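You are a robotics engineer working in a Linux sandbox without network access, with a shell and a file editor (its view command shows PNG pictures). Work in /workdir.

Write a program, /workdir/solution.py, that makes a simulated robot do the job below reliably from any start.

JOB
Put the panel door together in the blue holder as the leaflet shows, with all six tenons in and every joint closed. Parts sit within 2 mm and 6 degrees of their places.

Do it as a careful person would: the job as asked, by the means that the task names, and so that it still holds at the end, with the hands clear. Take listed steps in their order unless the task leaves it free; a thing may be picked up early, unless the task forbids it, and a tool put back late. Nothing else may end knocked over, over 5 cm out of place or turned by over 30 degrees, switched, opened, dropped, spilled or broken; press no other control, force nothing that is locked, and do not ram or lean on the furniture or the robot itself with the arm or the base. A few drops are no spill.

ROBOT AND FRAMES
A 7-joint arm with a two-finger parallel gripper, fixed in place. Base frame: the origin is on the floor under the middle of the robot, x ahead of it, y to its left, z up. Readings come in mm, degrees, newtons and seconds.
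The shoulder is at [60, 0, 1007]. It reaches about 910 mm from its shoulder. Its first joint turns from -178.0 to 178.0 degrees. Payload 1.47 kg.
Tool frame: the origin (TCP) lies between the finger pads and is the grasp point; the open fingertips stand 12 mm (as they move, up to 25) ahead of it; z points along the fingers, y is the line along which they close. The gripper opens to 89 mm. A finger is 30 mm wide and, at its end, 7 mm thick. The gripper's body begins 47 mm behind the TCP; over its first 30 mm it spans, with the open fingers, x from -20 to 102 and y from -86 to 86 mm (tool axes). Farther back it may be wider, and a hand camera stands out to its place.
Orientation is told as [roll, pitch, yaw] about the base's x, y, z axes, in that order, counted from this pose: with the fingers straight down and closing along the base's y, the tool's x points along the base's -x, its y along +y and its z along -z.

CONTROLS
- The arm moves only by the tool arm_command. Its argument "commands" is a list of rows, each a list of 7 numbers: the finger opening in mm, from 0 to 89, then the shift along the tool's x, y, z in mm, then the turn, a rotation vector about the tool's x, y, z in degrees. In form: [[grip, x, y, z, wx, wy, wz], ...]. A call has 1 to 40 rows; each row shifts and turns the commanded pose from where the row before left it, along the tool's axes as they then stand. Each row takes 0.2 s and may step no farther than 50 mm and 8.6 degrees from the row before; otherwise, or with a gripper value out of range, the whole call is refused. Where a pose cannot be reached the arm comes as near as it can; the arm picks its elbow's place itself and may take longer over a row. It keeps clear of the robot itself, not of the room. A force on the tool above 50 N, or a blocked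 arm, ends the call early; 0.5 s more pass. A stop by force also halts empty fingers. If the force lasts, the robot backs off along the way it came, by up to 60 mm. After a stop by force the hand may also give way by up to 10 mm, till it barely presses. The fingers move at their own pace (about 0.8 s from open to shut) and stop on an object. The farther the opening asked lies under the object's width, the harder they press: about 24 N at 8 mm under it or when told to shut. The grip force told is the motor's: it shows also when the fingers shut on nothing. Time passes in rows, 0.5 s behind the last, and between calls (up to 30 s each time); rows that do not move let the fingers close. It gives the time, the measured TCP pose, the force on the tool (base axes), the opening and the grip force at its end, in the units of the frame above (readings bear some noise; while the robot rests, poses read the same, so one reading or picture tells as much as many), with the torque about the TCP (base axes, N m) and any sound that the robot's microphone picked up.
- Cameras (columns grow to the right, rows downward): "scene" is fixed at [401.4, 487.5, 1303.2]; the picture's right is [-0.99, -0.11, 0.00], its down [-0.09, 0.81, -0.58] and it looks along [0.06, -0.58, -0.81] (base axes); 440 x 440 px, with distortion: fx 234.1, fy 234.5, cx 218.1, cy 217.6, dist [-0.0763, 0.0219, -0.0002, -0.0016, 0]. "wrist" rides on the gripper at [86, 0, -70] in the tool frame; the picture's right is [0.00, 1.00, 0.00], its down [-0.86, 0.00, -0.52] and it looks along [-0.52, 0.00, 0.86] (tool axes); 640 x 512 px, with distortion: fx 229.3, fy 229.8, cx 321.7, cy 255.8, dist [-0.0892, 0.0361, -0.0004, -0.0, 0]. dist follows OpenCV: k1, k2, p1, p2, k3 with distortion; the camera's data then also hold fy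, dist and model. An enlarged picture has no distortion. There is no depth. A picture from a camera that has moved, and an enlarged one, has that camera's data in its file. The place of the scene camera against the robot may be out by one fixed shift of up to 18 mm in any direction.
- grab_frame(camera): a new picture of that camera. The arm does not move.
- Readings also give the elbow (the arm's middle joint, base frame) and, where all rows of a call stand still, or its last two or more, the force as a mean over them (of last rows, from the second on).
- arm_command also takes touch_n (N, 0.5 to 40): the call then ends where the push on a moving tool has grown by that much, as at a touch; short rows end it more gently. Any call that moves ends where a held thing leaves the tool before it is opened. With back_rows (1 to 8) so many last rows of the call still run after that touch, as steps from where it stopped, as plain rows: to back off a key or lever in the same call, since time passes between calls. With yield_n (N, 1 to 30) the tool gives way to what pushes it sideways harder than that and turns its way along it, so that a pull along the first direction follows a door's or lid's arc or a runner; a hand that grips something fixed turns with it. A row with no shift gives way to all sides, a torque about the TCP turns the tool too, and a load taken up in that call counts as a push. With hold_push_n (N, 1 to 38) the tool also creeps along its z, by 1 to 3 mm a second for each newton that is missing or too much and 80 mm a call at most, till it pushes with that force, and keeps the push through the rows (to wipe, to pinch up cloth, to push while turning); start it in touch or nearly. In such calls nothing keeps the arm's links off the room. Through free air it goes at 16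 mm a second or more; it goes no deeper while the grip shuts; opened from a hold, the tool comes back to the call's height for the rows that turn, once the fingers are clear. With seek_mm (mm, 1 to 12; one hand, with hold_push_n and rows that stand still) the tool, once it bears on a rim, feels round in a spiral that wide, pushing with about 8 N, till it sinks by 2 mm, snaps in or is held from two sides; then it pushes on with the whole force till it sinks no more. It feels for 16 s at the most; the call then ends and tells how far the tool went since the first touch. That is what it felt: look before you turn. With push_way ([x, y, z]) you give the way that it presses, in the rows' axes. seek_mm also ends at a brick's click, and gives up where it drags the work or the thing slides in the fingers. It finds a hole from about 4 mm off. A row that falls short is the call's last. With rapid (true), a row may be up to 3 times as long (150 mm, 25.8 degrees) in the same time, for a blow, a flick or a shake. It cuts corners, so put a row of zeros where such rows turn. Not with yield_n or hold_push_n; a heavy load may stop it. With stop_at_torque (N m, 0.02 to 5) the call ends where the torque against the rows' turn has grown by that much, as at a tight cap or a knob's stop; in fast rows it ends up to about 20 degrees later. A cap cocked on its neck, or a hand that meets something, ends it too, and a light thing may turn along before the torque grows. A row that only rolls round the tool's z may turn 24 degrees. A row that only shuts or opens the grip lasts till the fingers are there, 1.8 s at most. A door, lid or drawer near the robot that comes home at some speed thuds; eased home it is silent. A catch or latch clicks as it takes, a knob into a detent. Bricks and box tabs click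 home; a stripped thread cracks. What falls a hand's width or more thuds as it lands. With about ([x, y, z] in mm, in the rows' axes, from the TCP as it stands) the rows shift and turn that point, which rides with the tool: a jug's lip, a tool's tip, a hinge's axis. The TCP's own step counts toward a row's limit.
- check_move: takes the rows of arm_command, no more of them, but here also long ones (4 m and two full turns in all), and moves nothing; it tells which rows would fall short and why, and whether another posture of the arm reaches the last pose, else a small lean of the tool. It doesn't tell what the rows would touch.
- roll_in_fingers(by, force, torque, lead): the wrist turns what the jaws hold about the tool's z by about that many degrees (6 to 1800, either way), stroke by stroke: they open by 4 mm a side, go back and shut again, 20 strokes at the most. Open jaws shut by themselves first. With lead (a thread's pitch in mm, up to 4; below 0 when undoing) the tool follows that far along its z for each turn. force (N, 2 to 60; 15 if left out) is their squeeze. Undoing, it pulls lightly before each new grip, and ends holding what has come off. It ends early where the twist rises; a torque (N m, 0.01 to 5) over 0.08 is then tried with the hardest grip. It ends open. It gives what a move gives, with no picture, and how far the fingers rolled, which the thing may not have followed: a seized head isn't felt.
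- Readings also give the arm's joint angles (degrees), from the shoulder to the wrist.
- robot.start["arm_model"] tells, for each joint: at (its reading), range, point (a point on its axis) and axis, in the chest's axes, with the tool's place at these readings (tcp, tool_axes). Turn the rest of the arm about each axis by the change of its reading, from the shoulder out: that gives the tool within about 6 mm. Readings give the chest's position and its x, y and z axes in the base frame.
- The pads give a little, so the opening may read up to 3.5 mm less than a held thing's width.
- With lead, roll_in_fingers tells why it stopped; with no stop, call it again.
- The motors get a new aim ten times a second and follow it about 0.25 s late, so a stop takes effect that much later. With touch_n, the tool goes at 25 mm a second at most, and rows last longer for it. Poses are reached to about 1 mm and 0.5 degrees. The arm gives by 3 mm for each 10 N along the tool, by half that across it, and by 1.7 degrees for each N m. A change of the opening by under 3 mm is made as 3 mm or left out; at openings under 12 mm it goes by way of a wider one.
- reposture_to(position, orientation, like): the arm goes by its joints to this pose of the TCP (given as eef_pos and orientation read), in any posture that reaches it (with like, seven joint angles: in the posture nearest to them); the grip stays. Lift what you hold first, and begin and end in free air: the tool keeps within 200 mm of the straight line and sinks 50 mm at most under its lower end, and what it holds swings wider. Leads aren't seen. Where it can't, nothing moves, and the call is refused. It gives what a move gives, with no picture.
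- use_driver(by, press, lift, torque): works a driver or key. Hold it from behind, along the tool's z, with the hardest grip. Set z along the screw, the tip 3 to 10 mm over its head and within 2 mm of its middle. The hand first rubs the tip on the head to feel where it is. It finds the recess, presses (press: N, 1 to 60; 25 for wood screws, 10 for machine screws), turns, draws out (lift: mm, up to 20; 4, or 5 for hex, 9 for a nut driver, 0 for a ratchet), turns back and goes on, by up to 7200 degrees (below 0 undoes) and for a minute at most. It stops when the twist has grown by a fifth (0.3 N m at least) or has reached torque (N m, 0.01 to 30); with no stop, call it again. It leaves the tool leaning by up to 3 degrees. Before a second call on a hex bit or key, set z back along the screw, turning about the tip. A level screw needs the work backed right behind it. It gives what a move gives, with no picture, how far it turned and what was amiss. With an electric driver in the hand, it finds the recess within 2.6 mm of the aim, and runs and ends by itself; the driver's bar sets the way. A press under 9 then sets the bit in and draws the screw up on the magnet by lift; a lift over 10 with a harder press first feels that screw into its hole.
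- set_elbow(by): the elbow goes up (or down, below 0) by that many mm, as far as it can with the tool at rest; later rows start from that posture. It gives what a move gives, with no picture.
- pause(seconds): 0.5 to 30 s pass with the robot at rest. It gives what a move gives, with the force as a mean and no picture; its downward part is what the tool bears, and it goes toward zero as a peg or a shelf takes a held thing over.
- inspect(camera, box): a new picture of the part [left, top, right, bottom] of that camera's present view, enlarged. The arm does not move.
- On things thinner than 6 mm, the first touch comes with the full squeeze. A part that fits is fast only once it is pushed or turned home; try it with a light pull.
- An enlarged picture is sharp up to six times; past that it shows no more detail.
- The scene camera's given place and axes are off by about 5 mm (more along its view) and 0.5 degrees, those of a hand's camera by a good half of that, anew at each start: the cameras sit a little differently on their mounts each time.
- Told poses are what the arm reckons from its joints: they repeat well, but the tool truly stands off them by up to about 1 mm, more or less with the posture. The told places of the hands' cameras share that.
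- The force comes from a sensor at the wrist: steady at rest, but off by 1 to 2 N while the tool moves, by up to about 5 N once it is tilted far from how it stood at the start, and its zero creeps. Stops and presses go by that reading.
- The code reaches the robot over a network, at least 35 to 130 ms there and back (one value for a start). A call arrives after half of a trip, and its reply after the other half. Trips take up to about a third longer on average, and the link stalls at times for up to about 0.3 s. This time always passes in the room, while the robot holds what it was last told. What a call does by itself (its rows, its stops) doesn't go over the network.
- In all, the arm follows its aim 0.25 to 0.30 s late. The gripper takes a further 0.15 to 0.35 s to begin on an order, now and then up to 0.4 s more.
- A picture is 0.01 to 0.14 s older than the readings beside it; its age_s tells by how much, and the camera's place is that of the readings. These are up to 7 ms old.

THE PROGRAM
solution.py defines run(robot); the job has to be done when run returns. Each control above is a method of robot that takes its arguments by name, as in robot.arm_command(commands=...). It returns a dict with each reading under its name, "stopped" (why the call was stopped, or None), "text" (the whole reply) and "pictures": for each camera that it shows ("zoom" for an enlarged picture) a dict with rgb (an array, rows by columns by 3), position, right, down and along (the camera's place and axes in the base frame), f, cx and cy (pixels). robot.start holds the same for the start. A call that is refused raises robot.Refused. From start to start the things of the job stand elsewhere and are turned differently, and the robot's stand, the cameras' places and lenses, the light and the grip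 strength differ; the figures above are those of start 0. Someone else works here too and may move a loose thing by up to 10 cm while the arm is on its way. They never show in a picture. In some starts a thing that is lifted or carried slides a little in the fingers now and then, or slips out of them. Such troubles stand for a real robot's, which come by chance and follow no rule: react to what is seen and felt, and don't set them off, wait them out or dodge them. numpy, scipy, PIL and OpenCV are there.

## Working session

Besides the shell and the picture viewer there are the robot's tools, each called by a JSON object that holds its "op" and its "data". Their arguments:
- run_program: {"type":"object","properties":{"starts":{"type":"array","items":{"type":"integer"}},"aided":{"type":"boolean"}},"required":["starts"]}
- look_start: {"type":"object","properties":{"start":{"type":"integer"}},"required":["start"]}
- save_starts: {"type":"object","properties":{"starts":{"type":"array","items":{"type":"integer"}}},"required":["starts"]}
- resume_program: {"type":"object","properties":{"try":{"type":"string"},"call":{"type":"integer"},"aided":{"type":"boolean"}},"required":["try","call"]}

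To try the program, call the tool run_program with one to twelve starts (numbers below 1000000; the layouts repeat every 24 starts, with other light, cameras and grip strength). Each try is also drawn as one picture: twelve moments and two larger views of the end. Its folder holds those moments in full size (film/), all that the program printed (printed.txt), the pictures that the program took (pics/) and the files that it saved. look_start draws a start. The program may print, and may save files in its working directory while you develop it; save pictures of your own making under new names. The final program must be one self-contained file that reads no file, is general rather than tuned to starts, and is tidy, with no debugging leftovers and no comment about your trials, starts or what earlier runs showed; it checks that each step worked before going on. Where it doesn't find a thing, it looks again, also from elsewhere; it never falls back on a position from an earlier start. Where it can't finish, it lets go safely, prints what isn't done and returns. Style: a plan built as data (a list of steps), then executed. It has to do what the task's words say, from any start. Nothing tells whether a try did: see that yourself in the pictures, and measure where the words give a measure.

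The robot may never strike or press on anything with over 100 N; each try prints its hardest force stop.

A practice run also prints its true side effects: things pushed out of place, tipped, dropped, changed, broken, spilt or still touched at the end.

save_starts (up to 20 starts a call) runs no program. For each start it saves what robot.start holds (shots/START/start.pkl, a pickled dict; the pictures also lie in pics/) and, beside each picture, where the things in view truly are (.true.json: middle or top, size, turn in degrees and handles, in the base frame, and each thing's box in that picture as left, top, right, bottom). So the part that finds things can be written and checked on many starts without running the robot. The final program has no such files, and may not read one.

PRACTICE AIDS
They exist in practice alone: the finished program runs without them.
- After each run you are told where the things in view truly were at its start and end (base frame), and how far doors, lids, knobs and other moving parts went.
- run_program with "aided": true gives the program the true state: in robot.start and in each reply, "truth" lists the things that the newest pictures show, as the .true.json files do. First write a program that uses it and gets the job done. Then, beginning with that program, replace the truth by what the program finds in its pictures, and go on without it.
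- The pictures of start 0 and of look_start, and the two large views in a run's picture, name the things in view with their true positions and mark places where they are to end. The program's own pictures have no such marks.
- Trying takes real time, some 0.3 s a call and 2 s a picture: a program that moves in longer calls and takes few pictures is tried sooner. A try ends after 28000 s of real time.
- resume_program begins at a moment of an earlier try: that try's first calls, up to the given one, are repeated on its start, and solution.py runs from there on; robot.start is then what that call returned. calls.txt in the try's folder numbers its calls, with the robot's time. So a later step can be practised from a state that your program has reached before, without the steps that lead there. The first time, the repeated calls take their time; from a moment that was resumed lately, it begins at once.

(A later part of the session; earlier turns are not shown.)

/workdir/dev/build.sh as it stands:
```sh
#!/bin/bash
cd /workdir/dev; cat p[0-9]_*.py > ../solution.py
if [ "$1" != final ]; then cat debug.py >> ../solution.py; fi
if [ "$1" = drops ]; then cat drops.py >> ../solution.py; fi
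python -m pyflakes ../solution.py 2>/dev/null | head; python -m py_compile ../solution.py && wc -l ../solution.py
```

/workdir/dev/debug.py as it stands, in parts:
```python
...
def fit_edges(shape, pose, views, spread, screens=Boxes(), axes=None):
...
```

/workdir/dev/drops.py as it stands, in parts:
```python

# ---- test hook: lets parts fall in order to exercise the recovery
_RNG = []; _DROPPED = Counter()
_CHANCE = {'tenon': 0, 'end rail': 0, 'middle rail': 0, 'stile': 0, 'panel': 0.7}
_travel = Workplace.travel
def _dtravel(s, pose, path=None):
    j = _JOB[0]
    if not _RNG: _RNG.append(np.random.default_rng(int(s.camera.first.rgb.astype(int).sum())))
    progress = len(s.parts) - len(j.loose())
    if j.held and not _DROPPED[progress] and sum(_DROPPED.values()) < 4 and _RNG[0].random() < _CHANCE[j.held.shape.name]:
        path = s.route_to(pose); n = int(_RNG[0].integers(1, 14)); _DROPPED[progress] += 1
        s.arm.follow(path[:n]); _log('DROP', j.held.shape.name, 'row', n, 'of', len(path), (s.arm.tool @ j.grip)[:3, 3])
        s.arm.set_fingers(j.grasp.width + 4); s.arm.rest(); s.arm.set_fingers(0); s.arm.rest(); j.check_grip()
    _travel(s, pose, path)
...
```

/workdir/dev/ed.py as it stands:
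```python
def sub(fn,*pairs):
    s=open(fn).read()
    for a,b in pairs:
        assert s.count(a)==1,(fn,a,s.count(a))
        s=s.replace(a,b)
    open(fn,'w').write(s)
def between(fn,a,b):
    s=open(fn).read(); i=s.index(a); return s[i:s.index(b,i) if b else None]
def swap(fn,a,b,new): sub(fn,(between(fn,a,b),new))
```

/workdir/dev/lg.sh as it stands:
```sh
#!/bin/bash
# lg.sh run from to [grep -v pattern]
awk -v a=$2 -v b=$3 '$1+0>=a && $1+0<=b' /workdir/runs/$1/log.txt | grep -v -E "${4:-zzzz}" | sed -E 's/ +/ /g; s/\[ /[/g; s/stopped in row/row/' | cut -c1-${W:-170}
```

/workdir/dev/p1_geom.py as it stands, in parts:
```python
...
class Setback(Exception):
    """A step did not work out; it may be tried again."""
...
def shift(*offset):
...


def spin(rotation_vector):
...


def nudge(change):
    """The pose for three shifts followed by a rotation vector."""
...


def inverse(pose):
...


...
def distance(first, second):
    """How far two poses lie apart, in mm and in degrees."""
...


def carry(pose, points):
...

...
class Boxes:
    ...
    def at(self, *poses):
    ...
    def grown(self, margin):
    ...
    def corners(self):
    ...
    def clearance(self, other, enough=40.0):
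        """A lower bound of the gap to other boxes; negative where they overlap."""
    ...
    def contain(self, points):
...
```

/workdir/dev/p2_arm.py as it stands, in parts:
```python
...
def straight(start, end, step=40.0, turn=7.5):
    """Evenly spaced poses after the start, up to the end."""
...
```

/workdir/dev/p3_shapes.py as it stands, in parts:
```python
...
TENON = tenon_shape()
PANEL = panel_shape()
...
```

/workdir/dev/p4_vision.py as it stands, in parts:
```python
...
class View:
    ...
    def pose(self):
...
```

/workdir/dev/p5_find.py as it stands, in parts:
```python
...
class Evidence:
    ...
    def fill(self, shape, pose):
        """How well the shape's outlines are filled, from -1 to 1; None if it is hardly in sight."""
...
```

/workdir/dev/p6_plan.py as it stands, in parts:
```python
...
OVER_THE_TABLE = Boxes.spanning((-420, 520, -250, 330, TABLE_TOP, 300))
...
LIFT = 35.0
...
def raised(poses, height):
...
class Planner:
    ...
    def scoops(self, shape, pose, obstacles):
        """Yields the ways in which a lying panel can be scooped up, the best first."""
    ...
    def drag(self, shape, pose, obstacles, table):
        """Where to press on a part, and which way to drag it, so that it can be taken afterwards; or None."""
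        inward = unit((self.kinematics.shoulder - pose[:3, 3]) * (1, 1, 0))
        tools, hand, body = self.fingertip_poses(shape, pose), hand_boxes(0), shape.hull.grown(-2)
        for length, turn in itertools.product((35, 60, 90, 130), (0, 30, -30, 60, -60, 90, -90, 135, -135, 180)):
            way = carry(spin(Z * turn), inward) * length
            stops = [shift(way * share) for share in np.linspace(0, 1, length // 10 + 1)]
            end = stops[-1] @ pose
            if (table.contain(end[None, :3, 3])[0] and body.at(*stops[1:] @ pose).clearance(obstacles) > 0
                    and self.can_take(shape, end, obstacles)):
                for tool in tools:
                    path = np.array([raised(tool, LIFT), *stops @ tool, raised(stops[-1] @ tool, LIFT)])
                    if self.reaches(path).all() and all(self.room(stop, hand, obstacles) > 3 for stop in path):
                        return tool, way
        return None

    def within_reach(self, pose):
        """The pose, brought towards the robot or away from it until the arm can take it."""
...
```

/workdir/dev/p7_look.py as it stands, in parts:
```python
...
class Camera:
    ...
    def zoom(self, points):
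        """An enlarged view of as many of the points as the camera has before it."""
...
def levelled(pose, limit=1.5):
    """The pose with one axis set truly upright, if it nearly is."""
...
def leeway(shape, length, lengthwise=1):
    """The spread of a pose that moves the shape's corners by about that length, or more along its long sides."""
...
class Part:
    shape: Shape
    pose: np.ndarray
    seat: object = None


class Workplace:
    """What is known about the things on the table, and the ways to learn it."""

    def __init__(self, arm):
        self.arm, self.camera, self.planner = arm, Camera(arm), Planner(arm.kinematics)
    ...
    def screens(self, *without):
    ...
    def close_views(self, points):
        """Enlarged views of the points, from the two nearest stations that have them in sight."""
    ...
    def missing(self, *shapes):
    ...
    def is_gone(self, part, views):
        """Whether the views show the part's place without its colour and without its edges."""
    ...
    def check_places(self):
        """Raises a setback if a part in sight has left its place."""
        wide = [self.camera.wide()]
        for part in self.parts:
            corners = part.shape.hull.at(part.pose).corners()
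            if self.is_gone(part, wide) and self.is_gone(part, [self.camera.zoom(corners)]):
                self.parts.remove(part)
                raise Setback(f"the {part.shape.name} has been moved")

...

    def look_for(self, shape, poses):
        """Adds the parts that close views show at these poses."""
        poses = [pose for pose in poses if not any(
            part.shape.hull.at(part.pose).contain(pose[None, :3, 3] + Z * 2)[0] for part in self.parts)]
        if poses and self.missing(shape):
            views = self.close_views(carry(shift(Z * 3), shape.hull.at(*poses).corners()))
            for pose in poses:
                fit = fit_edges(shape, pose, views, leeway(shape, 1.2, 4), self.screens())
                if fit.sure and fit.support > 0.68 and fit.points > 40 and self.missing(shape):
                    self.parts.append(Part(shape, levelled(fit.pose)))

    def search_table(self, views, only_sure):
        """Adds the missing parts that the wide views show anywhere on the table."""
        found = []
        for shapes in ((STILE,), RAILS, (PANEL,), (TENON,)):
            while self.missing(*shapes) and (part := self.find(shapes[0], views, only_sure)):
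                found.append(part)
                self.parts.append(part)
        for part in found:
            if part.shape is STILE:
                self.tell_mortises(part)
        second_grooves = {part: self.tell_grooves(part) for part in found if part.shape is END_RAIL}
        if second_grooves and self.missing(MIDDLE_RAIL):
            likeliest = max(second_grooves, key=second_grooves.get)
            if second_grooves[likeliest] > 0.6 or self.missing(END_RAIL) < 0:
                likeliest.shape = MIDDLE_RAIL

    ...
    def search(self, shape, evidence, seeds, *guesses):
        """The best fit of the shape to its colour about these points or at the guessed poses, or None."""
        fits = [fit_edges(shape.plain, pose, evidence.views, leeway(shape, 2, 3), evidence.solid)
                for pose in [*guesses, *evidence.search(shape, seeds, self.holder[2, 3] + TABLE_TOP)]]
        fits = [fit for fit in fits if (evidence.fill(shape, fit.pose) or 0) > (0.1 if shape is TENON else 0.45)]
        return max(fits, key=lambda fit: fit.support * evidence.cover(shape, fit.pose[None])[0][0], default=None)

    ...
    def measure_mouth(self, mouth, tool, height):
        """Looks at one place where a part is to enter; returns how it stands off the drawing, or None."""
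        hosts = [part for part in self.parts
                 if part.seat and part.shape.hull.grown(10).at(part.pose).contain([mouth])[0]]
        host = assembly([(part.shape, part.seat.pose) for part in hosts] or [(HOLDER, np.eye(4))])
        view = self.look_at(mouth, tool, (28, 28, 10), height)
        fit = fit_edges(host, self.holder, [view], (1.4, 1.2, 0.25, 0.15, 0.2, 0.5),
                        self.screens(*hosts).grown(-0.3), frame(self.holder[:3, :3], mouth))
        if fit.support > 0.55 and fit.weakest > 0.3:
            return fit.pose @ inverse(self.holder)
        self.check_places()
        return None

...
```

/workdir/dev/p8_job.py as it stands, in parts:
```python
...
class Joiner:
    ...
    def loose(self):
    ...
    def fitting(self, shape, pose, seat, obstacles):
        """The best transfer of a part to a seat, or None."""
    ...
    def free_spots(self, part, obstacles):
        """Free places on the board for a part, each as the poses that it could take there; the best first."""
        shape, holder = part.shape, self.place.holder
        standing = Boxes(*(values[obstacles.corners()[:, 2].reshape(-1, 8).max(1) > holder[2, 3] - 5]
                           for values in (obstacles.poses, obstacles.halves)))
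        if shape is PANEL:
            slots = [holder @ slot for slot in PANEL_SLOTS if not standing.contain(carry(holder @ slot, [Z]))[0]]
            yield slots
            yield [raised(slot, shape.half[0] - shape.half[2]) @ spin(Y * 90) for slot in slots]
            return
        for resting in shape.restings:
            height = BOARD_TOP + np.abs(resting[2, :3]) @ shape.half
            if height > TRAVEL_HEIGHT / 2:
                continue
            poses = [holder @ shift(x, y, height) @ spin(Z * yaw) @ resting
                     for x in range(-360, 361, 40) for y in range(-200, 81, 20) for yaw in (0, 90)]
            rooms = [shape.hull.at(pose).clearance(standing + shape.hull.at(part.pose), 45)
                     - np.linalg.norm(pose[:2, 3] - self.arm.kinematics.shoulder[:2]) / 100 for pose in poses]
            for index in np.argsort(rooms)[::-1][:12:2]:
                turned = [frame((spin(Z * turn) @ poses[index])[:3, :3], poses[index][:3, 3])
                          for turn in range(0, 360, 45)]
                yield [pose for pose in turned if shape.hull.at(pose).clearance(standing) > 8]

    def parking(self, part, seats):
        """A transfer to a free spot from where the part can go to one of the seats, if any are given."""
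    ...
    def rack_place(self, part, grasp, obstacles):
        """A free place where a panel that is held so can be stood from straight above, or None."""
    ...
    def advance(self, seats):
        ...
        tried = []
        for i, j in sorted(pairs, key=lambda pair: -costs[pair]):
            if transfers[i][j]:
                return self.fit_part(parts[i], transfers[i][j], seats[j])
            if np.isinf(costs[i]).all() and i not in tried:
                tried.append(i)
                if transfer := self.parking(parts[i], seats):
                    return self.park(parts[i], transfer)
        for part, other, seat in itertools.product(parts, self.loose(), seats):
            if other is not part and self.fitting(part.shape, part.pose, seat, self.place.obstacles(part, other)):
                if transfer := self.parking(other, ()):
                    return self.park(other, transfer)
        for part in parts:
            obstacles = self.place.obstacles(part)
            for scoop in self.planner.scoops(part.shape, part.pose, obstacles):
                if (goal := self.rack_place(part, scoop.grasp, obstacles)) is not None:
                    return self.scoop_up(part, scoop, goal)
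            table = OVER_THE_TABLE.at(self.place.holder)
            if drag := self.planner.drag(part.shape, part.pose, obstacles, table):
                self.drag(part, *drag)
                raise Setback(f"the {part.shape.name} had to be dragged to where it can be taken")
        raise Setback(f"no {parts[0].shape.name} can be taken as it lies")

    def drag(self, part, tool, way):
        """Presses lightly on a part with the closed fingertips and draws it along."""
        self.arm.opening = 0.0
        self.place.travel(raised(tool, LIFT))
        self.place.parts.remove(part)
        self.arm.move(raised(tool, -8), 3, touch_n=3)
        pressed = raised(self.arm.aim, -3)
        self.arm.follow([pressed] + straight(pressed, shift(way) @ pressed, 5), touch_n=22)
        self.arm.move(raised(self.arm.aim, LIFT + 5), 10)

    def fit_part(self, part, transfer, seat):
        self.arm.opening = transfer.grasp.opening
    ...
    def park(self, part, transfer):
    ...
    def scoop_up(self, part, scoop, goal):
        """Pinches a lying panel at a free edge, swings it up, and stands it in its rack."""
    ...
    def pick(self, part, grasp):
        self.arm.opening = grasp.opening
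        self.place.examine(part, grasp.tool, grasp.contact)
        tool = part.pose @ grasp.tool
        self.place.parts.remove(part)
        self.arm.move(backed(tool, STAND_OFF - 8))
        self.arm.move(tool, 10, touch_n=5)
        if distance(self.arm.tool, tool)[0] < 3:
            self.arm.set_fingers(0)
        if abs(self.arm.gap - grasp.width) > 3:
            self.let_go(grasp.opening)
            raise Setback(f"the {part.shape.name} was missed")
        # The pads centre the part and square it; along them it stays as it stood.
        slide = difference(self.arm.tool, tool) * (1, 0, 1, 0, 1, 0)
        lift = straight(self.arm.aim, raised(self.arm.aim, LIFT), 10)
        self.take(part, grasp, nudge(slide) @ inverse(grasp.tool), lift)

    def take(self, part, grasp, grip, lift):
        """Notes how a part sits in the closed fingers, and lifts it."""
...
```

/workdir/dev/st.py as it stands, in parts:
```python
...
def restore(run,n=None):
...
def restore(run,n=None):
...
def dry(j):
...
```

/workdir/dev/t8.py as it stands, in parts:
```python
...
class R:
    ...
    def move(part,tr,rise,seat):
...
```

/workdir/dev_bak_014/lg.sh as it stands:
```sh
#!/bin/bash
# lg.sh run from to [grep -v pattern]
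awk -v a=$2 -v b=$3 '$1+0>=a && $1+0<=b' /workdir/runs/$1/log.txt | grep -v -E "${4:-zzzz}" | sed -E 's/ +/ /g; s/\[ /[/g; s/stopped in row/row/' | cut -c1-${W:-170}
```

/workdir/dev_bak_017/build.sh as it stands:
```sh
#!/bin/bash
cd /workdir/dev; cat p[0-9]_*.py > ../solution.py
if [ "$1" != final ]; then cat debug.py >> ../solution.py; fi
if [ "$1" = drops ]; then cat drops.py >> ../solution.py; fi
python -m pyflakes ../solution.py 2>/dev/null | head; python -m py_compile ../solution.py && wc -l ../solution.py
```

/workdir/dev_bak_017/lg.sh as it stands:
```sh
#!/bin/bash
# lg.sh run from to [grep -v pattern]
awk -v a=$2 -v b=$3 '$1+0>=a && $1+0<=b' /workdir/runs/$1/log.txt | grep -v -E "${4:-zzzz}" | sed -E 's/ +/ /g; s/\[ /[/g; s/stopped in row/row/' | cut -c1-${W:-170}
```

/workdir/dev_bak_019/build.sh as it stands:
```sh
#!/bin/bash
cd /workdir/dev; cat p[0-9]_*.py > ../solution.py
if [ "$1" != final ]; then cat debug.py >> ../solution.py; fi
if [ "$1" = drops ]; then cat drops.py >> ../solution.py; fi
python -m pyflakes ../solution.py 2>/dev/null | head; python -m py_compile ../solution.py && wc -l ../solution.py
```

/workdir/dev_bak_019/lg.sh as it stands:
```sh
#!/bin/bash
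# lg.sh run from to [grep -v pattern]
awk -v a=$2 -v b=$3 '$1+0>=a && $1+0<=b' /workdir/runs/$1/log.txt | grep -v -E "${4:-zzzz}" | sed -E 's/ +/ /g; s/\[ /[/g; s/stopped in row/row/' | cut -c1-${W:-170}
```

View /workdir/runs/021_start87/film.png

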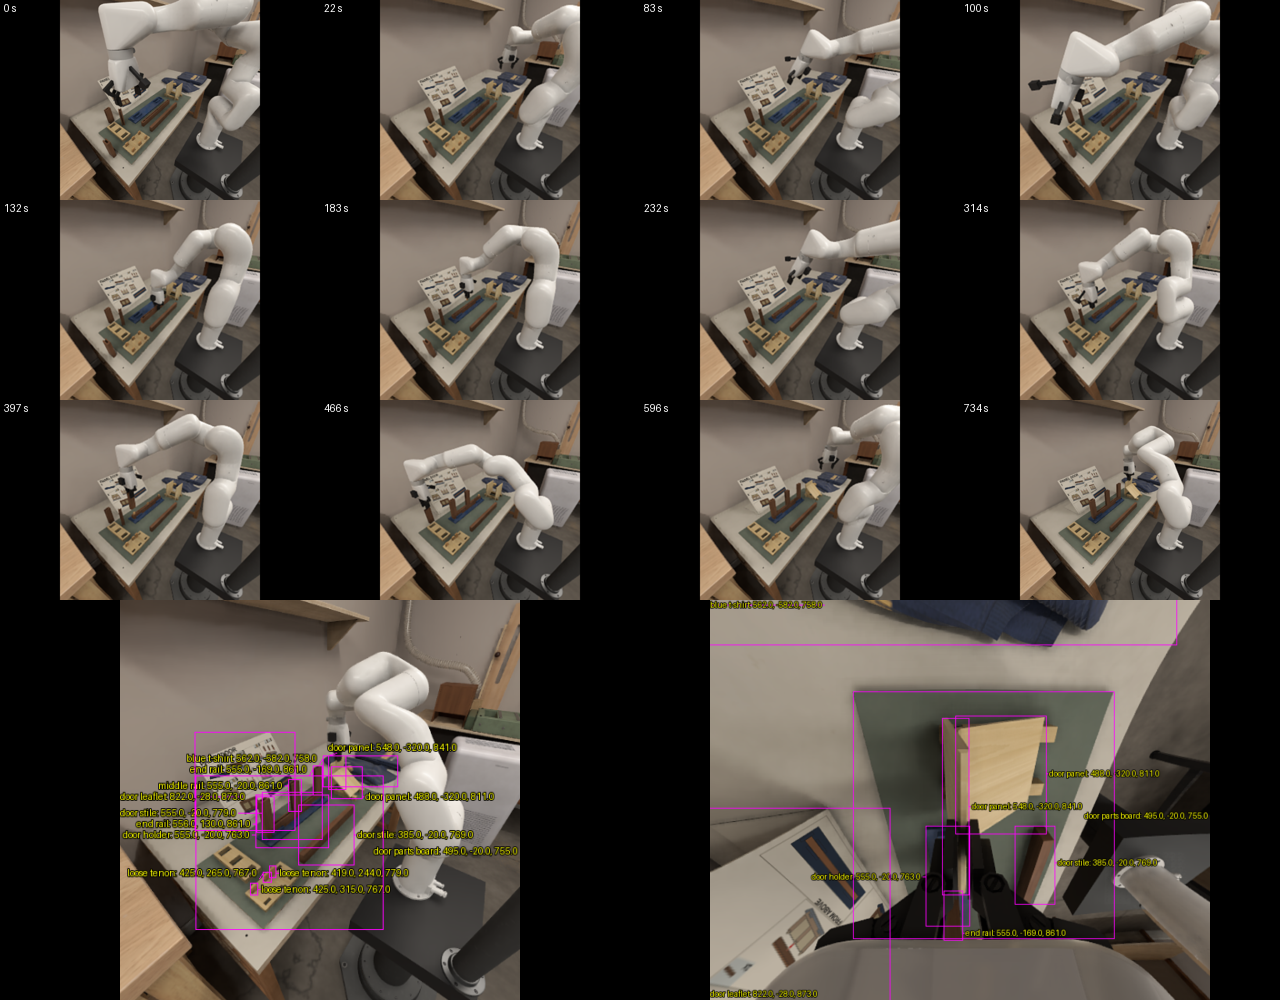

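```bash
cd /workdir/dev; W=190 ./lg.sh 021_start90 283 420 | awk 'NR<14 || NR>44' | cut -c1-170 | head -70; echo; W=190 ./lg.sh 021_start86 288 330 | awk 'NR<8 || NR>40' | head -40
```

```text
283 583 fit refit panel [281, 283] [0. 0.02 0. -0. 0. -0.04] sup 0.91/0.94 n 701
283 583 STOCK [655.81 -19.53 758.5 ] True ['stile@[485.6 -19.5 768.5] yaw90 tilt180.0', 'panel@[539.3 -310.4 774.9] yaw-90 tilt90.2'] 13
283 583 SCOOP panel@[539.3 -310.4 774.9] yaw-90 tilt90.2 contact [0. 0. 58.] open 30.7 lean 55 -> [533.47 -319.79 817.5 ]
285 595 set_elbow {'by': 134.74654771765427} [42.9, -56.9, -107.3, 152.7, -8.5, -7.8, -164.3]
289 600 set_elbow {'by': 137.60253966304572} [42.6, -57.9, -108.9, 152.8, -9.3, -8.0, -165.4]
290 600 fit refit panel [286, 290] [0.85 -0.29 -0.49 -0.17 -0.37 0.1 ] sup 0.96/0.92 n 633
290 600 fit examine panel [286] [-0.02 0.21 0.15 -0.05 0.02 -0.03] sup 0.98/0.94 n 325
290 600 fit examine panel [290] [-0.15 -0.02 0.31 -0.03 0.02 -0.04] sup 0.95/0.94 n 313
293 608 TRUTH door panel [543. -311. 778.] {'yaw': -89.0, 'tilt': 87}
293 608 closed gap 19.6 F [-2.3 0. 4.9]
294 613 TRUTH door panel [557. -309. 860.] {'yaw': -90.0, 'tilt': 55}
298 613 fit measure_grip panel [296, 297, 298] [-0.72 1.22 3.03 -0.08 0.46 0.01] sup 0.92/0.21 n 1188
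298 613 fit measure_grip panel [296, 297, 298] [-0.51 0.78 -8.46 0.87 0. -0.33] sup 0.24/0.28 n 959
298 613 fit measure_grip panel [296, 297, 298] [4.19 0.53 2.8 1.47 -0.94 -0.12] sup 0.17/0.14 n 1056
298 613 fit measure_grip panel [296, 297, 298] [3.61 1.41 -8.15 0.84 -3.01 -0.53] sup 0.23/0.14 n 1052
298 613 fit measure_grip panel [296, 297, 298] [8.16 1.11 -5.26 0.81 -1.89 -0.31] sup 0.30/0.26 n 936
298 613 fit measure_grip panel [296, 297, 298] [8.68 0.32 0.9 0.4 0.41 -0.21] sup 0.19/0.11 n 743
298 613 fit measure_grip panel [296, 297, 298] [4.86 0.39 -3.88 0.32 0.14 -0.17] sup 0.16/0.13 n 755
298 613 fit measure_grip panel [296, 297, 298] [9.87 -0.03 2.9 0.44 0.11 0.31] sup 0.31/0.22 n 589
299 640 TRUTH door panel [581. -379. 771.] {'yaw': 180.0, 'tilt': 113}
299 640 stop: row 20: the held thing left the tool; the commanded pose is now the measured one [0.4 0.4 -0.4] gap 0.0
299 640 SETBACK the arm was stopped on its way (row 20: the held thing left the tool; the commanded pose is now the measured one)
300 641 SETBACK the panel slipped out of the fingers
312 658 set_elbow {'by': 42.65471917448144} [173.8, 28.8, -146.6, 128.6, 20.2, 62.0, -16.3]
313 658 fill tenon [470. 215. 768.] 0.29
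317 676 fit look_for panel [315, 317] [-2.64 -1.42 1.57 -0.76 -0.32 0.85] sup 0.11/0.03 n 699
317 676 fit look_for panel [315, 317] [0.3 2. -3.54 -0.53 -0.16 -0.54] sup 0.12/0.04 n 596
321 680 fit look_for panel [319, 321] [1. -0.19 0.02 0.09 0.31 -0.12] sup 0.22/0.02 n 513
329 740 fit refit panel [327, 329] [0. 0.07 -0.07 -0.03 -0.02 -0.02] sup 0.97/1.00 n 677
329 740 STOCK [655.81 -19.53 758.5 ] True ['stile@[485.6 -19.5 768.5] yaw90 tilt180.0', 'panel@[581.6 -377.7 771.9] yaw-0 tilt65.3'] 13
329 740 SCOOP panel@[581.6 -377.7 771.9] yaw-0 tilt65.3 contact [0. 0. 58.] open 27.1 lean 35 -> [533.47 -319.79 817.5 ]
334 752 fit refit panel [331, 334] [-0.24 -0.14 -0.36 -0.05 0.24 0.05] sup 0.99/0.97 n 745
334 752 fit examine panel [331] [-0.06 -0.03 0.06 0.01 0. -0.01] sup 0.99/0.96 n 378
334 752 fit examine panel [334] [0.06 0.02 -0.02 -0. 0.01 0. ] sup 0.99/0.98 n 371
337 760 TRUTH door panel [582. -387. 772.] {'yaw': 180.0, 'tilt': 116}
337 760 closed gap 15.2 F [-0.2 -0.5 3.9]
338 764 TRUTH door panel [581. -411. 838.] {'yaw': 180.0, 'tilt': 145}
342 764 fit measure_grip panel [340, 341, 342] [-0.02 0.61 -0.08 0.08 0.25 0.1 ] sup 0.89/0.72 n 1206
342 764 fit measure_grip panel [340, 341, 342] [0.42 1.49 0.33 0. -0.05 0.13] sup 0.42/0.00 n 1195
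342 764 fit measure_grip panel [340, 341, 342] [-0. 0.61 -0.07 0.07 0.28 0.1 ] sup 0.89/0.69 n 1207
343 771 TRUTH door panel [534. -319. 880.] {'yaw': 90.0, 'tilt': 180}
347 771 fit measure_grip panel [345, 346, 347] [0.82 -0.8 0.23 -0.25 -0.02 -0.05] sup 0.90/0.82 n 1225
347 771 fit measure_grip panel [345, 346, 347] [0.36 -0.69 8.11 -0.27 -0.38 -0.01] sup 0.85/0.11 n 1173
348 775 TRUTH door panel [533. -320. 842.] {'yaw': 90.0, 'tilt': 180}
351 779 settled [0.08 0.45 0.07] [-0.12 -0.17 0.07]
352 780 lower: above 23.37 off [0.72 0.54] dF [-0.7 1.9 6.6] dT [-0.1 -0.01 0.02]
353 784 wiggle 1.0 above 23.17 dF [-0.5 0.3 7.7] dT [-0.15 -0.18 -0.05]
354 788 TRUTH door panel [534. -320. 835.] {'yaw': 90.0, 'tilt': 180}
354 788 wiggle 1.8 above 18.67 dF [1.2 0.1 0.3] dT [0.13 0.03 0.01]
355 789 TRUTH door panel [534. -320. 831.] {'yaw': 90.0, 'tilt': 180}
355 789 lower: above 14.37 off [0.2 0.14] dF [0.5 0.3 -0.3] dT [0.06 -0. 0.01]
355 789 enters True
356 791 stop: row 7: touch [1.1 -0.2 -0.7] gap 6.0
356 791 lower: above 1.47 off [0.33 0.71] dF [1.1 0.2 0.5] dT [0.13 0.04 0.01]
359 794 fit release panel [359] [-0.9 1.57 1.49 0.17 0.02 -0.13] sup 0.90/0.91 n 281
359 794 released [1.56 0.9 1.49]
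359 794 FIT panel@[535. -318.9 819. ] yaw-90 tilt0.0 -> [75. 0. 101.5] w6 lean 0/0 cost 0.3 [0. 0. 54.]
361 797 fit measure_mouth assembly [361] [-0.29 -0.47 0.11 0.14 -0.12 -0.02] sup 0.78/0.92 n 284
363 800 fit measure_mouth assembly [363] [0.02 0.01 0.05 0.21 -0.09 -0.21] sup 0.79/0.81 n 367
368 807 fit refit panel [365, 368] [0.66 -0.15 0.25 0.22 -0.13 -0.02] sup 0.79/0.92 n 711
368 807 fit refit panel [365, 368] [-0.48 -0.02 0.03 0.24 -0. -0.02] sup 0.80/0.31 n 707
368 807 fit examine panel [365] [0.09 0.09 -0.07 -0.02 0.01 -0.05] sup 0.83/0.50 n 353
368 807 fit examine panel [368] [0.04 -0.1 0.26 -0. 0.01 0.05] sup 0.89/0.33 n 356
371 812 TRUTH door panel [535. -319. 818.] {'yaw': 90.0, 'tilt': 180}
371 812 closed gap 6.0 F [-0.4 -0.2 -0.6]
372 814 TRUTH door panel [536. -320. 853.] {'yaw': 90.0, 'tilt': 180}
372 814 picked gap 6.0 F [0.1 -0.1 -1.3] q [108. -30. -133. 96. -23. 64. 71.]
373 818 TRUTH door panel [656. -95. 1028.] {'yaw': 90.0, 'tilt': 180}
377 818 fit measure_grip panel [375, 376, 377] [-0.39 -0.02 -4.33 -0.09 0.39 -0.02] sup 0.96/0.79 n 1171
377 818 fit measure_grip panel [375, 376, 377] [-0.74 0.06 3.83 -0.12 0.04 0.01] sup 0.87/0.18 n 1103

289 622 TRUTH door panel [710. -245. 767.] {'yaw': -84.0, 'tilt': 107}
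289 622 closed gap 21.5 F [-1.3 -1.1 5. ]
290 628 TRUTH door panel [739. -244. 848.] {'yaw': -85.0, 'tilt': 142}
292 628 fit measure_grip panel [291, 292] [-0.14 1.29 -1.97 -0.11 0.08 -0.04] sup 0.91/0.27 n 539
292 628 fit measure_grip panel [291, 292] [0. 2.29 -1.92 -0.09 0. 0.15] sup 0.51/0.01 n 526
292 628 fit measure_grip panel [291, 292] [0.62 1.27 -1.52 -0.13 2.29 -0.03] sup 0.93/0.27 n 527
292 628 fit measure_grip panel [291, 292] [0.81 1.27 -1.6 -0.14 2.35 -0.03] sup 0.93/0.26 n 527
292 628 fit measure_grip panel [291, 292] [-0.64 0.24 -3.44 0.01 -2.36 -0.13] sup 0.06/0.00 n 344
292 628 fit measure_grip panel [291, 292] [1.8 0.38 -3.16 0.25 -5.95 -0.27] sup 0.16/0.00 n 283
294 628 fit measure_grip panel [293, 294] [0.04 -0.18 -0.61 0.08 0. 0.08] sup 0.96/0.88 n 550
294 628 fit measure_grip panel [293, 294] [0.01 0.78 -0.81 -0.07 -0. 0.16] sup 0.50/0.01 n 502
294 628 fit measure_grip panel [293, 294] [0.38 -0.18 -0.76 0.07 0.22 0.08] sup 0.96/0.88 n 547
295 641 TRUTH door panel [535. -256. 885.] {'yaw': 90.0, 'tilt': 176}
297 641 fit measure_grip panel [296, 297] [0.37 -0.86 1.14 0.04 -0.01 0.01] sup 0.98/0.97 n 650
297 641 fit measure_grip panel [296, 297] [0.07 -0.86 11.6 -0.04 0.03 0.01] sup 0.95/0.26 n 650
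298 645 TRUTH door panel [533. -257. 847.] {'yaw': 90.0, 'tilt': 176}
298 645 settled [-0.33 -0.42 0.39] [-0.08 -0.14 0.01]
299 646 TRUTH door panel [534. -257. 840.] {'yaw': 90.0, 'tilt': 176}
299 646 lower: above 17.90 off [0.29 -0.03] dF [0.2 -0.2 -0.3] dT [0.06 -0.03 -0.03]
300 648 TRUTH door panel [534. -257. 836.] {'yaw': 90.0, 'tilt': 176}
300 648 lower: above 14.20 off [0.69 -0.23] dF [0.1 0.1 -0.4] dT [0.07 0.02 -0. ]
300 648 enters True
301 650 TRUTH door panel [534. -256. 822.] {'yaw': 90.0, 'tilt': 176}
301 650 stop: row 8: touch [0.6 -0.2 0.6] gap 6.0
301 650 lower: above -0.28 off [0.99 0.31] dF [0.6 -0.4 0.8] dT [0.01 0.04 -0.02]
302 652 TRUTH door panel [534. -252. 818.] {'yaw': 90.0, 'tilt': 180}
304 653 fit release panel [304] [-0.37 1.08 0.18 -0.36 -0.14 -0.12] sup 0.63/0.00 n 263
304 653 released [1.07 0.37 0.18]
304 653 FIT panel@[534. -269. 817.8] yaw-90 tilt0.0 -> [-75. 0. 101.5] w6 lean 0/0 cost 0.3 [0. 0. 54.]
306 660 fit measure_mouth assembly [306] [0.14 -0.38 0.01 -0. -0.02 -0.08] sup 0.82/0.81 n 366
308 662 fit measure_mouth assembly [308] [0.28 0.55 0. -0.01 0.11 -0.55] sup 0.91/0.90 n 278
313 672 fit refit panel [310, 313] [-3.48 0.07 -0.19 -0.03 0.11 -0.05] sup 0.78/0.06 n 576
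313 672 fit refit panel [310, 313] [0.15 -0.03 -0.02 -0.06 0. -0. ] sup 0.78/0.06 n 576
313 672 fit examine panel [310] [-0.24 0.11 0.02 0.11 -0.06 0.05] sup 0.80/0.01 n 288
313 672 fit examine panel [313] [-0.02 -0.04 -0.08 -0.05 0.01 -0.03] sup 0.77/0.08 n 293
313 672 SETBACK the panel is not where it was
329 710 fit look_for panel [327, 329] [-4.95 -0.28 2.19 0.2 0.26 -0.17] sup 0.07/0.03 n 702
329 710 fit look_for panel [327, 329] [-17.96 1.6 1.65 -0.07 0.04 -0.18] sup 0.88/0.91 n 697
329 710 STOCK [655.42 30.83 758.6 ] True ['stile@[485.3 30.8 768.6] yaw90 tilt180.0', 'panel@[534.5 -251.4 819.3] yaw-90 tilt0.0'] 13
329 710 FIT panel@[534.5 -251.4 819.3] yaw-90 tilt0.0 -> [-75. 0. 101.5] w6 lean 0/0 cost 0.3 [0. 0. 54.]
```

```bash
cd /workdir/dev; export PYTHONPATH=.:$PYTHONPATH; cat > /tmp/e.py <<'EOF'
from ed import *
sub('p7_look.py',
("""                fit = fit_edges(shape, pose, views, leeway(shape, 1.2, 4), self.screens())
""",
"""                # A panel may lean either way in its slot.
                tilts = (0, 4, -4) if shape is PANEL else (0,)
                starts = [pose @ shift(Z * -55) @ spin(X * tilt) @ shift(Z * 55) for tilt in tilts]
                fit = max((fit_edges(shape, start, views, leeway(shape, 1.2, 4), self.screens()) for start in starts),
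                          key=lambda fit: fit.merit)
"""),
("""        fits = [fit for fit in fits if (evidence.fill(shape, fit.pose) or 0) > (0.1 if shape is TENON else 0.45)]
""",
"""        table = OVER_THE_TABLE.grown(30).at(self.holder)
        fits = [fit for fit in fits if table.contain(fit.pose[None, :3, 3])[0]
                and (evidence.fill(shape, fit.pose) or 0) > (0.1 if shape is TENON else 0.45)]
"""))
sub('p8_job.py',
("""        for part, other, seat in itertools.product(parts, self.loose(), seats):
            if other is not part and self.fitting(part.shape, part.pose, seat, self.place.obstacles(part, other)):
                if transfer := self.parking(other, ()):
                    return self.park(other, transfer)
        for part in parts:
            obstacles = self.place.obstacles(part)
            for scoop in self.planner.scoops(part.shape, part.pose, obstacles):
                if (goal := self.rack_place(part, scoop.grasp, obstacles)) is not None:
                    return self.scoop_up(part, scoop, goal)
            table = OVER_THE_TABLE.at(self.place.holder)
            if drag := self.planner.drag(part.shape, part.pose, obstacles, table):
                self.drag(part, *drag)
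                raise Setback(f"the {part.shape.name} had to be dragged to where it can be taken")
        raise Setback(f"no {parts[0].shape.name} can be taken as it lies")
""",
"""        self.make_way(parts, seats)

    def make_way(self, parts, seats):
        \"\"\"Gets one of the parts out of an awkward place, or moves a neighbour that hems it in.\"\"\"
        def fits(part, obstacles):
            return any(self.fitting(part.shape, part.pose, seat, obstacles) for seat in seats)

        def parks_neighbour(helps):
            for part, other in itertools.product(parts, self.loose()):
                if (other is not part and part.hull.clearance(other.hull, 150) < 150
                        and helps(part, self.place.obstacles(part, other)) and (transfer := self.parking(other, ()))):
                    self.park(other, transfer)
                    return True
            return False

        if parks_neighbour(fits):
            return
        for part in parts:
            if rescue := self.rescue(part, self.place.obstacles(part)):
                return rescue()
        if not parks_neighbour(self.rescue):
            raise Setback(f"no {parts[0].shape.name} can be taken as it lies")

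    def rescue(self, part, obstacles):
        \"\"\"What to do with a part that no plain grasp reaches, as a function to call; or None.\"\"\"
        for scoop in self.planner.scoops(part.shape, part.pose, obstacles):
            if (goal := self.rack_place(part, scoop.grasp, obstacles)) is not None:
                return partial(self.scoop_up, part, scoop, goal)
        drag = self.planner.drag(part.shape, part.pose, obstacles, OVER_THE_TABLE.at(self.place.holder))
        return drag and partial(self.drag, part, *drag)
"""),
("""        self.arm.move(raised(self.arm.aim, LIFT + 5), 10)
""",
"""        self.arm.move(raised(self.arm.aim, LIFT + 5), 10)
        raise Setback(f"the {part.shape.name} had to be dragged to where it can be taken")
"""),
("""        lift = straight(self.arm.aim, raised(self.arm.aim, LIFT), 10)
        self.take(part, grasp, nudge(slide) @ inverse(grasp.tool), lift)
""",
"""        bottom = part.hull.corners()[:, 2].min()
        leaning = [other.hull.corners()[:, 2].max() for other in self.loose() if part.hull.clearance(other.hull) < 1.5]
        top = self.planner.within_reach(raised(self.arm.aim, max(leaning, default=bottom) - bottom + LIFT))
        self.take(part, grasp, nudge(slide) @ inverse(grasp.tool), straight(self.arm.aim, top, 10))
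"""),
("shape.hull.at(pose).clearance(standing + shape.hull.at(part.pose), 45)","shape.hull.at(pose).clearance(standing + part.hull, 45)"))
sub('p7_look.py',
("""    seat: object = None

""","""    seat: object = None

    @property
    def hull(self):
        return self.shape.hull.at(self.pose)

"""),
("corners = part.shape.hull.at(part.pose).corners()\n            if self.is_gone(part, wide) and self.is_gone(part, [self.camera.zoom(corners)]):",
 "if self.is_gone(part, wide) and self.is_gone(part, [self.camera.zoom(part.hull.corners())]):"),
("""        poses = [pose for pose in poses if not any(
            part.shape.hull.at(part.pose).contain(pose[None, :3, 3] + Z * 2)[0] for part in self.parts)]
""","""        poses = [pose for pose in poses
                 if not any(part.hull.grown(4).contain(pose[None, :3, 3])[0] for part in self.parts)]
"""),
("""        hosts = [part for part in self.parts
                 if part.seat and part.shape.hull.grown(10).at(part.pose).contain([mouth])[0]]
""","""        hosts = [part for part in self.parts if part.seat and part.hull.grown(10).contain([mouth])[0]]
"""))
sub('p6_plan.py',("(35, 60, 90, 130), (0, 30","(35, 60, 90, 130, 180), (0, 30"))
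EOF
python /tmp/e.py; sed -n 1,154p p1_geom.py | grep -n -E "import|def |class " ; grep -n "def clearance" -A28 p1_geom.py
```

```text
8:import itertools
9:from collections import Counter
10:from dataclasses import dataclass
11:from functools import cache, cached_property
13:import cv2
14:import numpy as np
15:from scipy import ndimage
16:from scipy.sparse.csgraph import connected_components
17:from scipy.spatial import cKDTree
18:from scipy.spatial.transform import Rotation
21:class Setback(Exception):
31:def frame(axes=None, origin=(0, 0, 0)):
39:def shift(*offset):
43:def spin(rotation_vector):
47:def nudge(change):
52:def inverse(pose):
56:def difference(first, second):
62:def distance(first, second):
68:def carry(pose, points):
72:def unit(vectors):
76:def wrap(angle):
80:def heading(vectors):
84:def angle_between(first, second):
88:def slab_passage(start, rays, half):
94:class Boxes:
97:    def __init__(self, poses=(), halves=()):
102:    def spanning(cls, *spans):
107:    def __add__(self, other):
111:    def at(self, *poses):
115:    def grown(self, margin):
118:    def corners(self):
123:    def clearance(self, other, enough=40.0):
140:    def contain(self, points):
146:    def hide(self, points, eye):
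123:    def clearance(self, other, enough=40.0):
124-        """A lower bound of the gap to other boxes; negative where they overlap."""
125-        apart = other.poses[None, :, :3, 3] - self.poses[:, None, :3, 3]
126-        own, their = ((np.abs(b.poses[:, :3, :3]) @ b.halves[..., None])[..., 0]
127-                      for b in (self, other))
128-        i, j = np.nonzero((np.abs(apart) - own[:, None] - their[None]).max(2) < enough)
129-        if not len(i):
130-            return enough
131-        a = self.poses[i, :3, :3].transpose(0, 2, 1)
132-        b = other.poses[j, :3, :3].transpose(0, 2, 1)
133-        axes = np.concatenate([a, b, unit(np.cross(a[:, :, None], b[:, None])).reshape(-1, 9, 3)], 1)
134-        reach = (np.abs(axes @ a.transpose(0, 2, 1)) @ self.halves[i, :, None]
135-                 + np.abs(axes @ b.transpose(0, 2, 1)) @ other.halves[j, :, None])
136-        gaps = (np.abs(axes @ apart[i, j, :, None]) - reach)[..., 0]
137-        gaps[np.linalg.norm(axes, axis=2) < 0.5] = -np.inf
138-        return min(enough, gaps.max(1).min())
139-
140-    def contain(self, points):
141-        inside = np.zeros(len(points), bool)
142-        for pose, half in zip(self.poses, self.halves):
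143-            inside |= (np.abs(carry(inverse(pose), points)) <= half).all(1)
144-        return inside
145-
146-    def hide(self, points, eye):
147-        """Which points cannot be seen from the eye."""
148-        hidden = np.zeros(len(points), bool)
149-        for pose, half in zip(self.poses, self.halves):
150-            enter, leave = slab_passage(carry(inverse(pose), eye), (points - eye) @ pose[:3, :3], half)
151-            hidden |= (enter < leave) & (enter < 1) & (leave > 0)
```

```bash
cd /workdir/dev; export PYTHONPATH=.:$PYTHONPATH; cat > /tmp/e.py <<'EOF'
from ed import *
sub('p1_geom.py',("import cache, cached_property","import cache, cached_property, partial"))
swap('p7_look.py','    def look_for(','    def search_table(','''    def look_for(self, shape, poses):
        """Adds the parts that close views show at these poses."""
        def vacant(pose):
            return self.missing(shape) and all(distance(part.pose, pose)[0] > 12 for part in self.parts)

        poses = list(filter(vacant, poses))
        views = poses and self.close_views(carry(shift(Z * 3), shape.hull.at(*poses).corners()))
        # A panel may lean either way in its slot.
        tilts = [shift(Z * -55) @ spin(X * tilt) @ shift(Z * 55) for tilt in ((0, 4, -4) if shape is PANEL else (0,))]
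        for pose in poses:
            fit = max((fit_edges(shape, pose @ tilt, views, leeway(shape, 1.2, 4), self.screens()) for tilt in tilts),
                      key=lambda fit: fit.merit)
            if fit.sure and fit.support > 0.68 and fit.points > 40 and vacant(fit.pose):
                self.parts.append(Part(shape, levelled(fit.pose)))

''')
EOF
python /tmp/e.py; cat ed.py | head -20; sed -n '/def look_for/,/def search_table/p' p7_look.py | tail -5; ./build.sh; cat off.py | head -20
cat > t14.py <<'EOF'
from st import *
for a in sys.argv[1:]:
    run,n=a.split(':'); j=restore(run,int(n)); t0=time.time()
    for k in range(3):
        done=[]
        dry(j)
        break
    print(a,'%.0fs'%(time.time()-t0))
EOF
python t14.py 021_start91:318 021_start87:315
```

```text
def sub(fn,*pairs):
    s=open(fn).read()
    for a,b in pairs:
        assert s.count(a)==1,(fn,a,s.count(a))
        s=s.replace(a,b)
    open(fn,'w').write(s)
def between(fn,a,b):
    s=open(fn).read(); i=s.index(a); return s[i:s.index(b,i) if b else None]
def swap(fn,a,b,new): sub(fn,(between(fn,a,b),new))
                      key=lambda fit: fit.merit)
            if fit.sure and fit.support > 0.68 and fit.points > 40 and vacant(fit.pose):
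                self.parts.append(Part(shape, levelled(fit.pose)))

    def search_table(self, views, only_sure):
2136 ../solution.py
"""offline helpers"""
import pickle,sys,time,glob,os
for f in sorted(glob.glob('/workdir/dev/p[0-9]_*.py')):
    exec(compile(open(f).read(),f,'exec'))
np.set_printoptions(precision=2,suppress=True,linewidth=170)
class Cam:
    def __init__(s): s.mount=np.eye(4)
def load(s,cam=None):
    o=pickle.load(open(f'/workdir/runs/010_start{s}/survey.pkl','rb')); cam=cam or Cam()
    tr={(t['name'],tuple(t['centre'])):t for x in o for t in (x[3] or [])}
    return [View(x[0],x[1],88.8,cam) for x in o],cam,list(tr.values())
def draw(view,items,scale=1,gamma=0.7,screens=Boxes()):
    im=(255*(view.rgb[:,:,::-1]/255.)**gamma).astype(np.uint8)
    im=cv2.resize(im,None,fx=scale,fy=scale,interpolation=cv2.INTER_CUBIC)
    for shape,pose in items:
        _,px,_=edge_points(shape,pose,view,screens,600)
        for u in (px+0.5)*scale-0.5: cv2.circle(im,tuple(np.rint(u*16).astype(int).tolist()),12,(0,255,0),-1,cv2.LINE_AA,4)
    return im
def rectify(view,pose,x0,x1,y0,y1,res):
    xs=np.arange(x0,x1,1/res); ys=np.arange(y1,y0,-1/res)
  PARK stile 20.0 0.0 0.0 [686.21   2.42 768.44] [-0. -0. -1.] 0.3
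021_start91:318 5s
  FIT panel 6.0 5.0 0.0 [ 0.  0. 60.] 1.4
021_start87:315 0s
```

```bash
cd /workdir/dev; sed -i 's/path = s.route_to(pose); n =/path = s.route_to(pose) or []; n =/' drops.py; ./build.sh drops
```

```text
2151 ../solution.py
```

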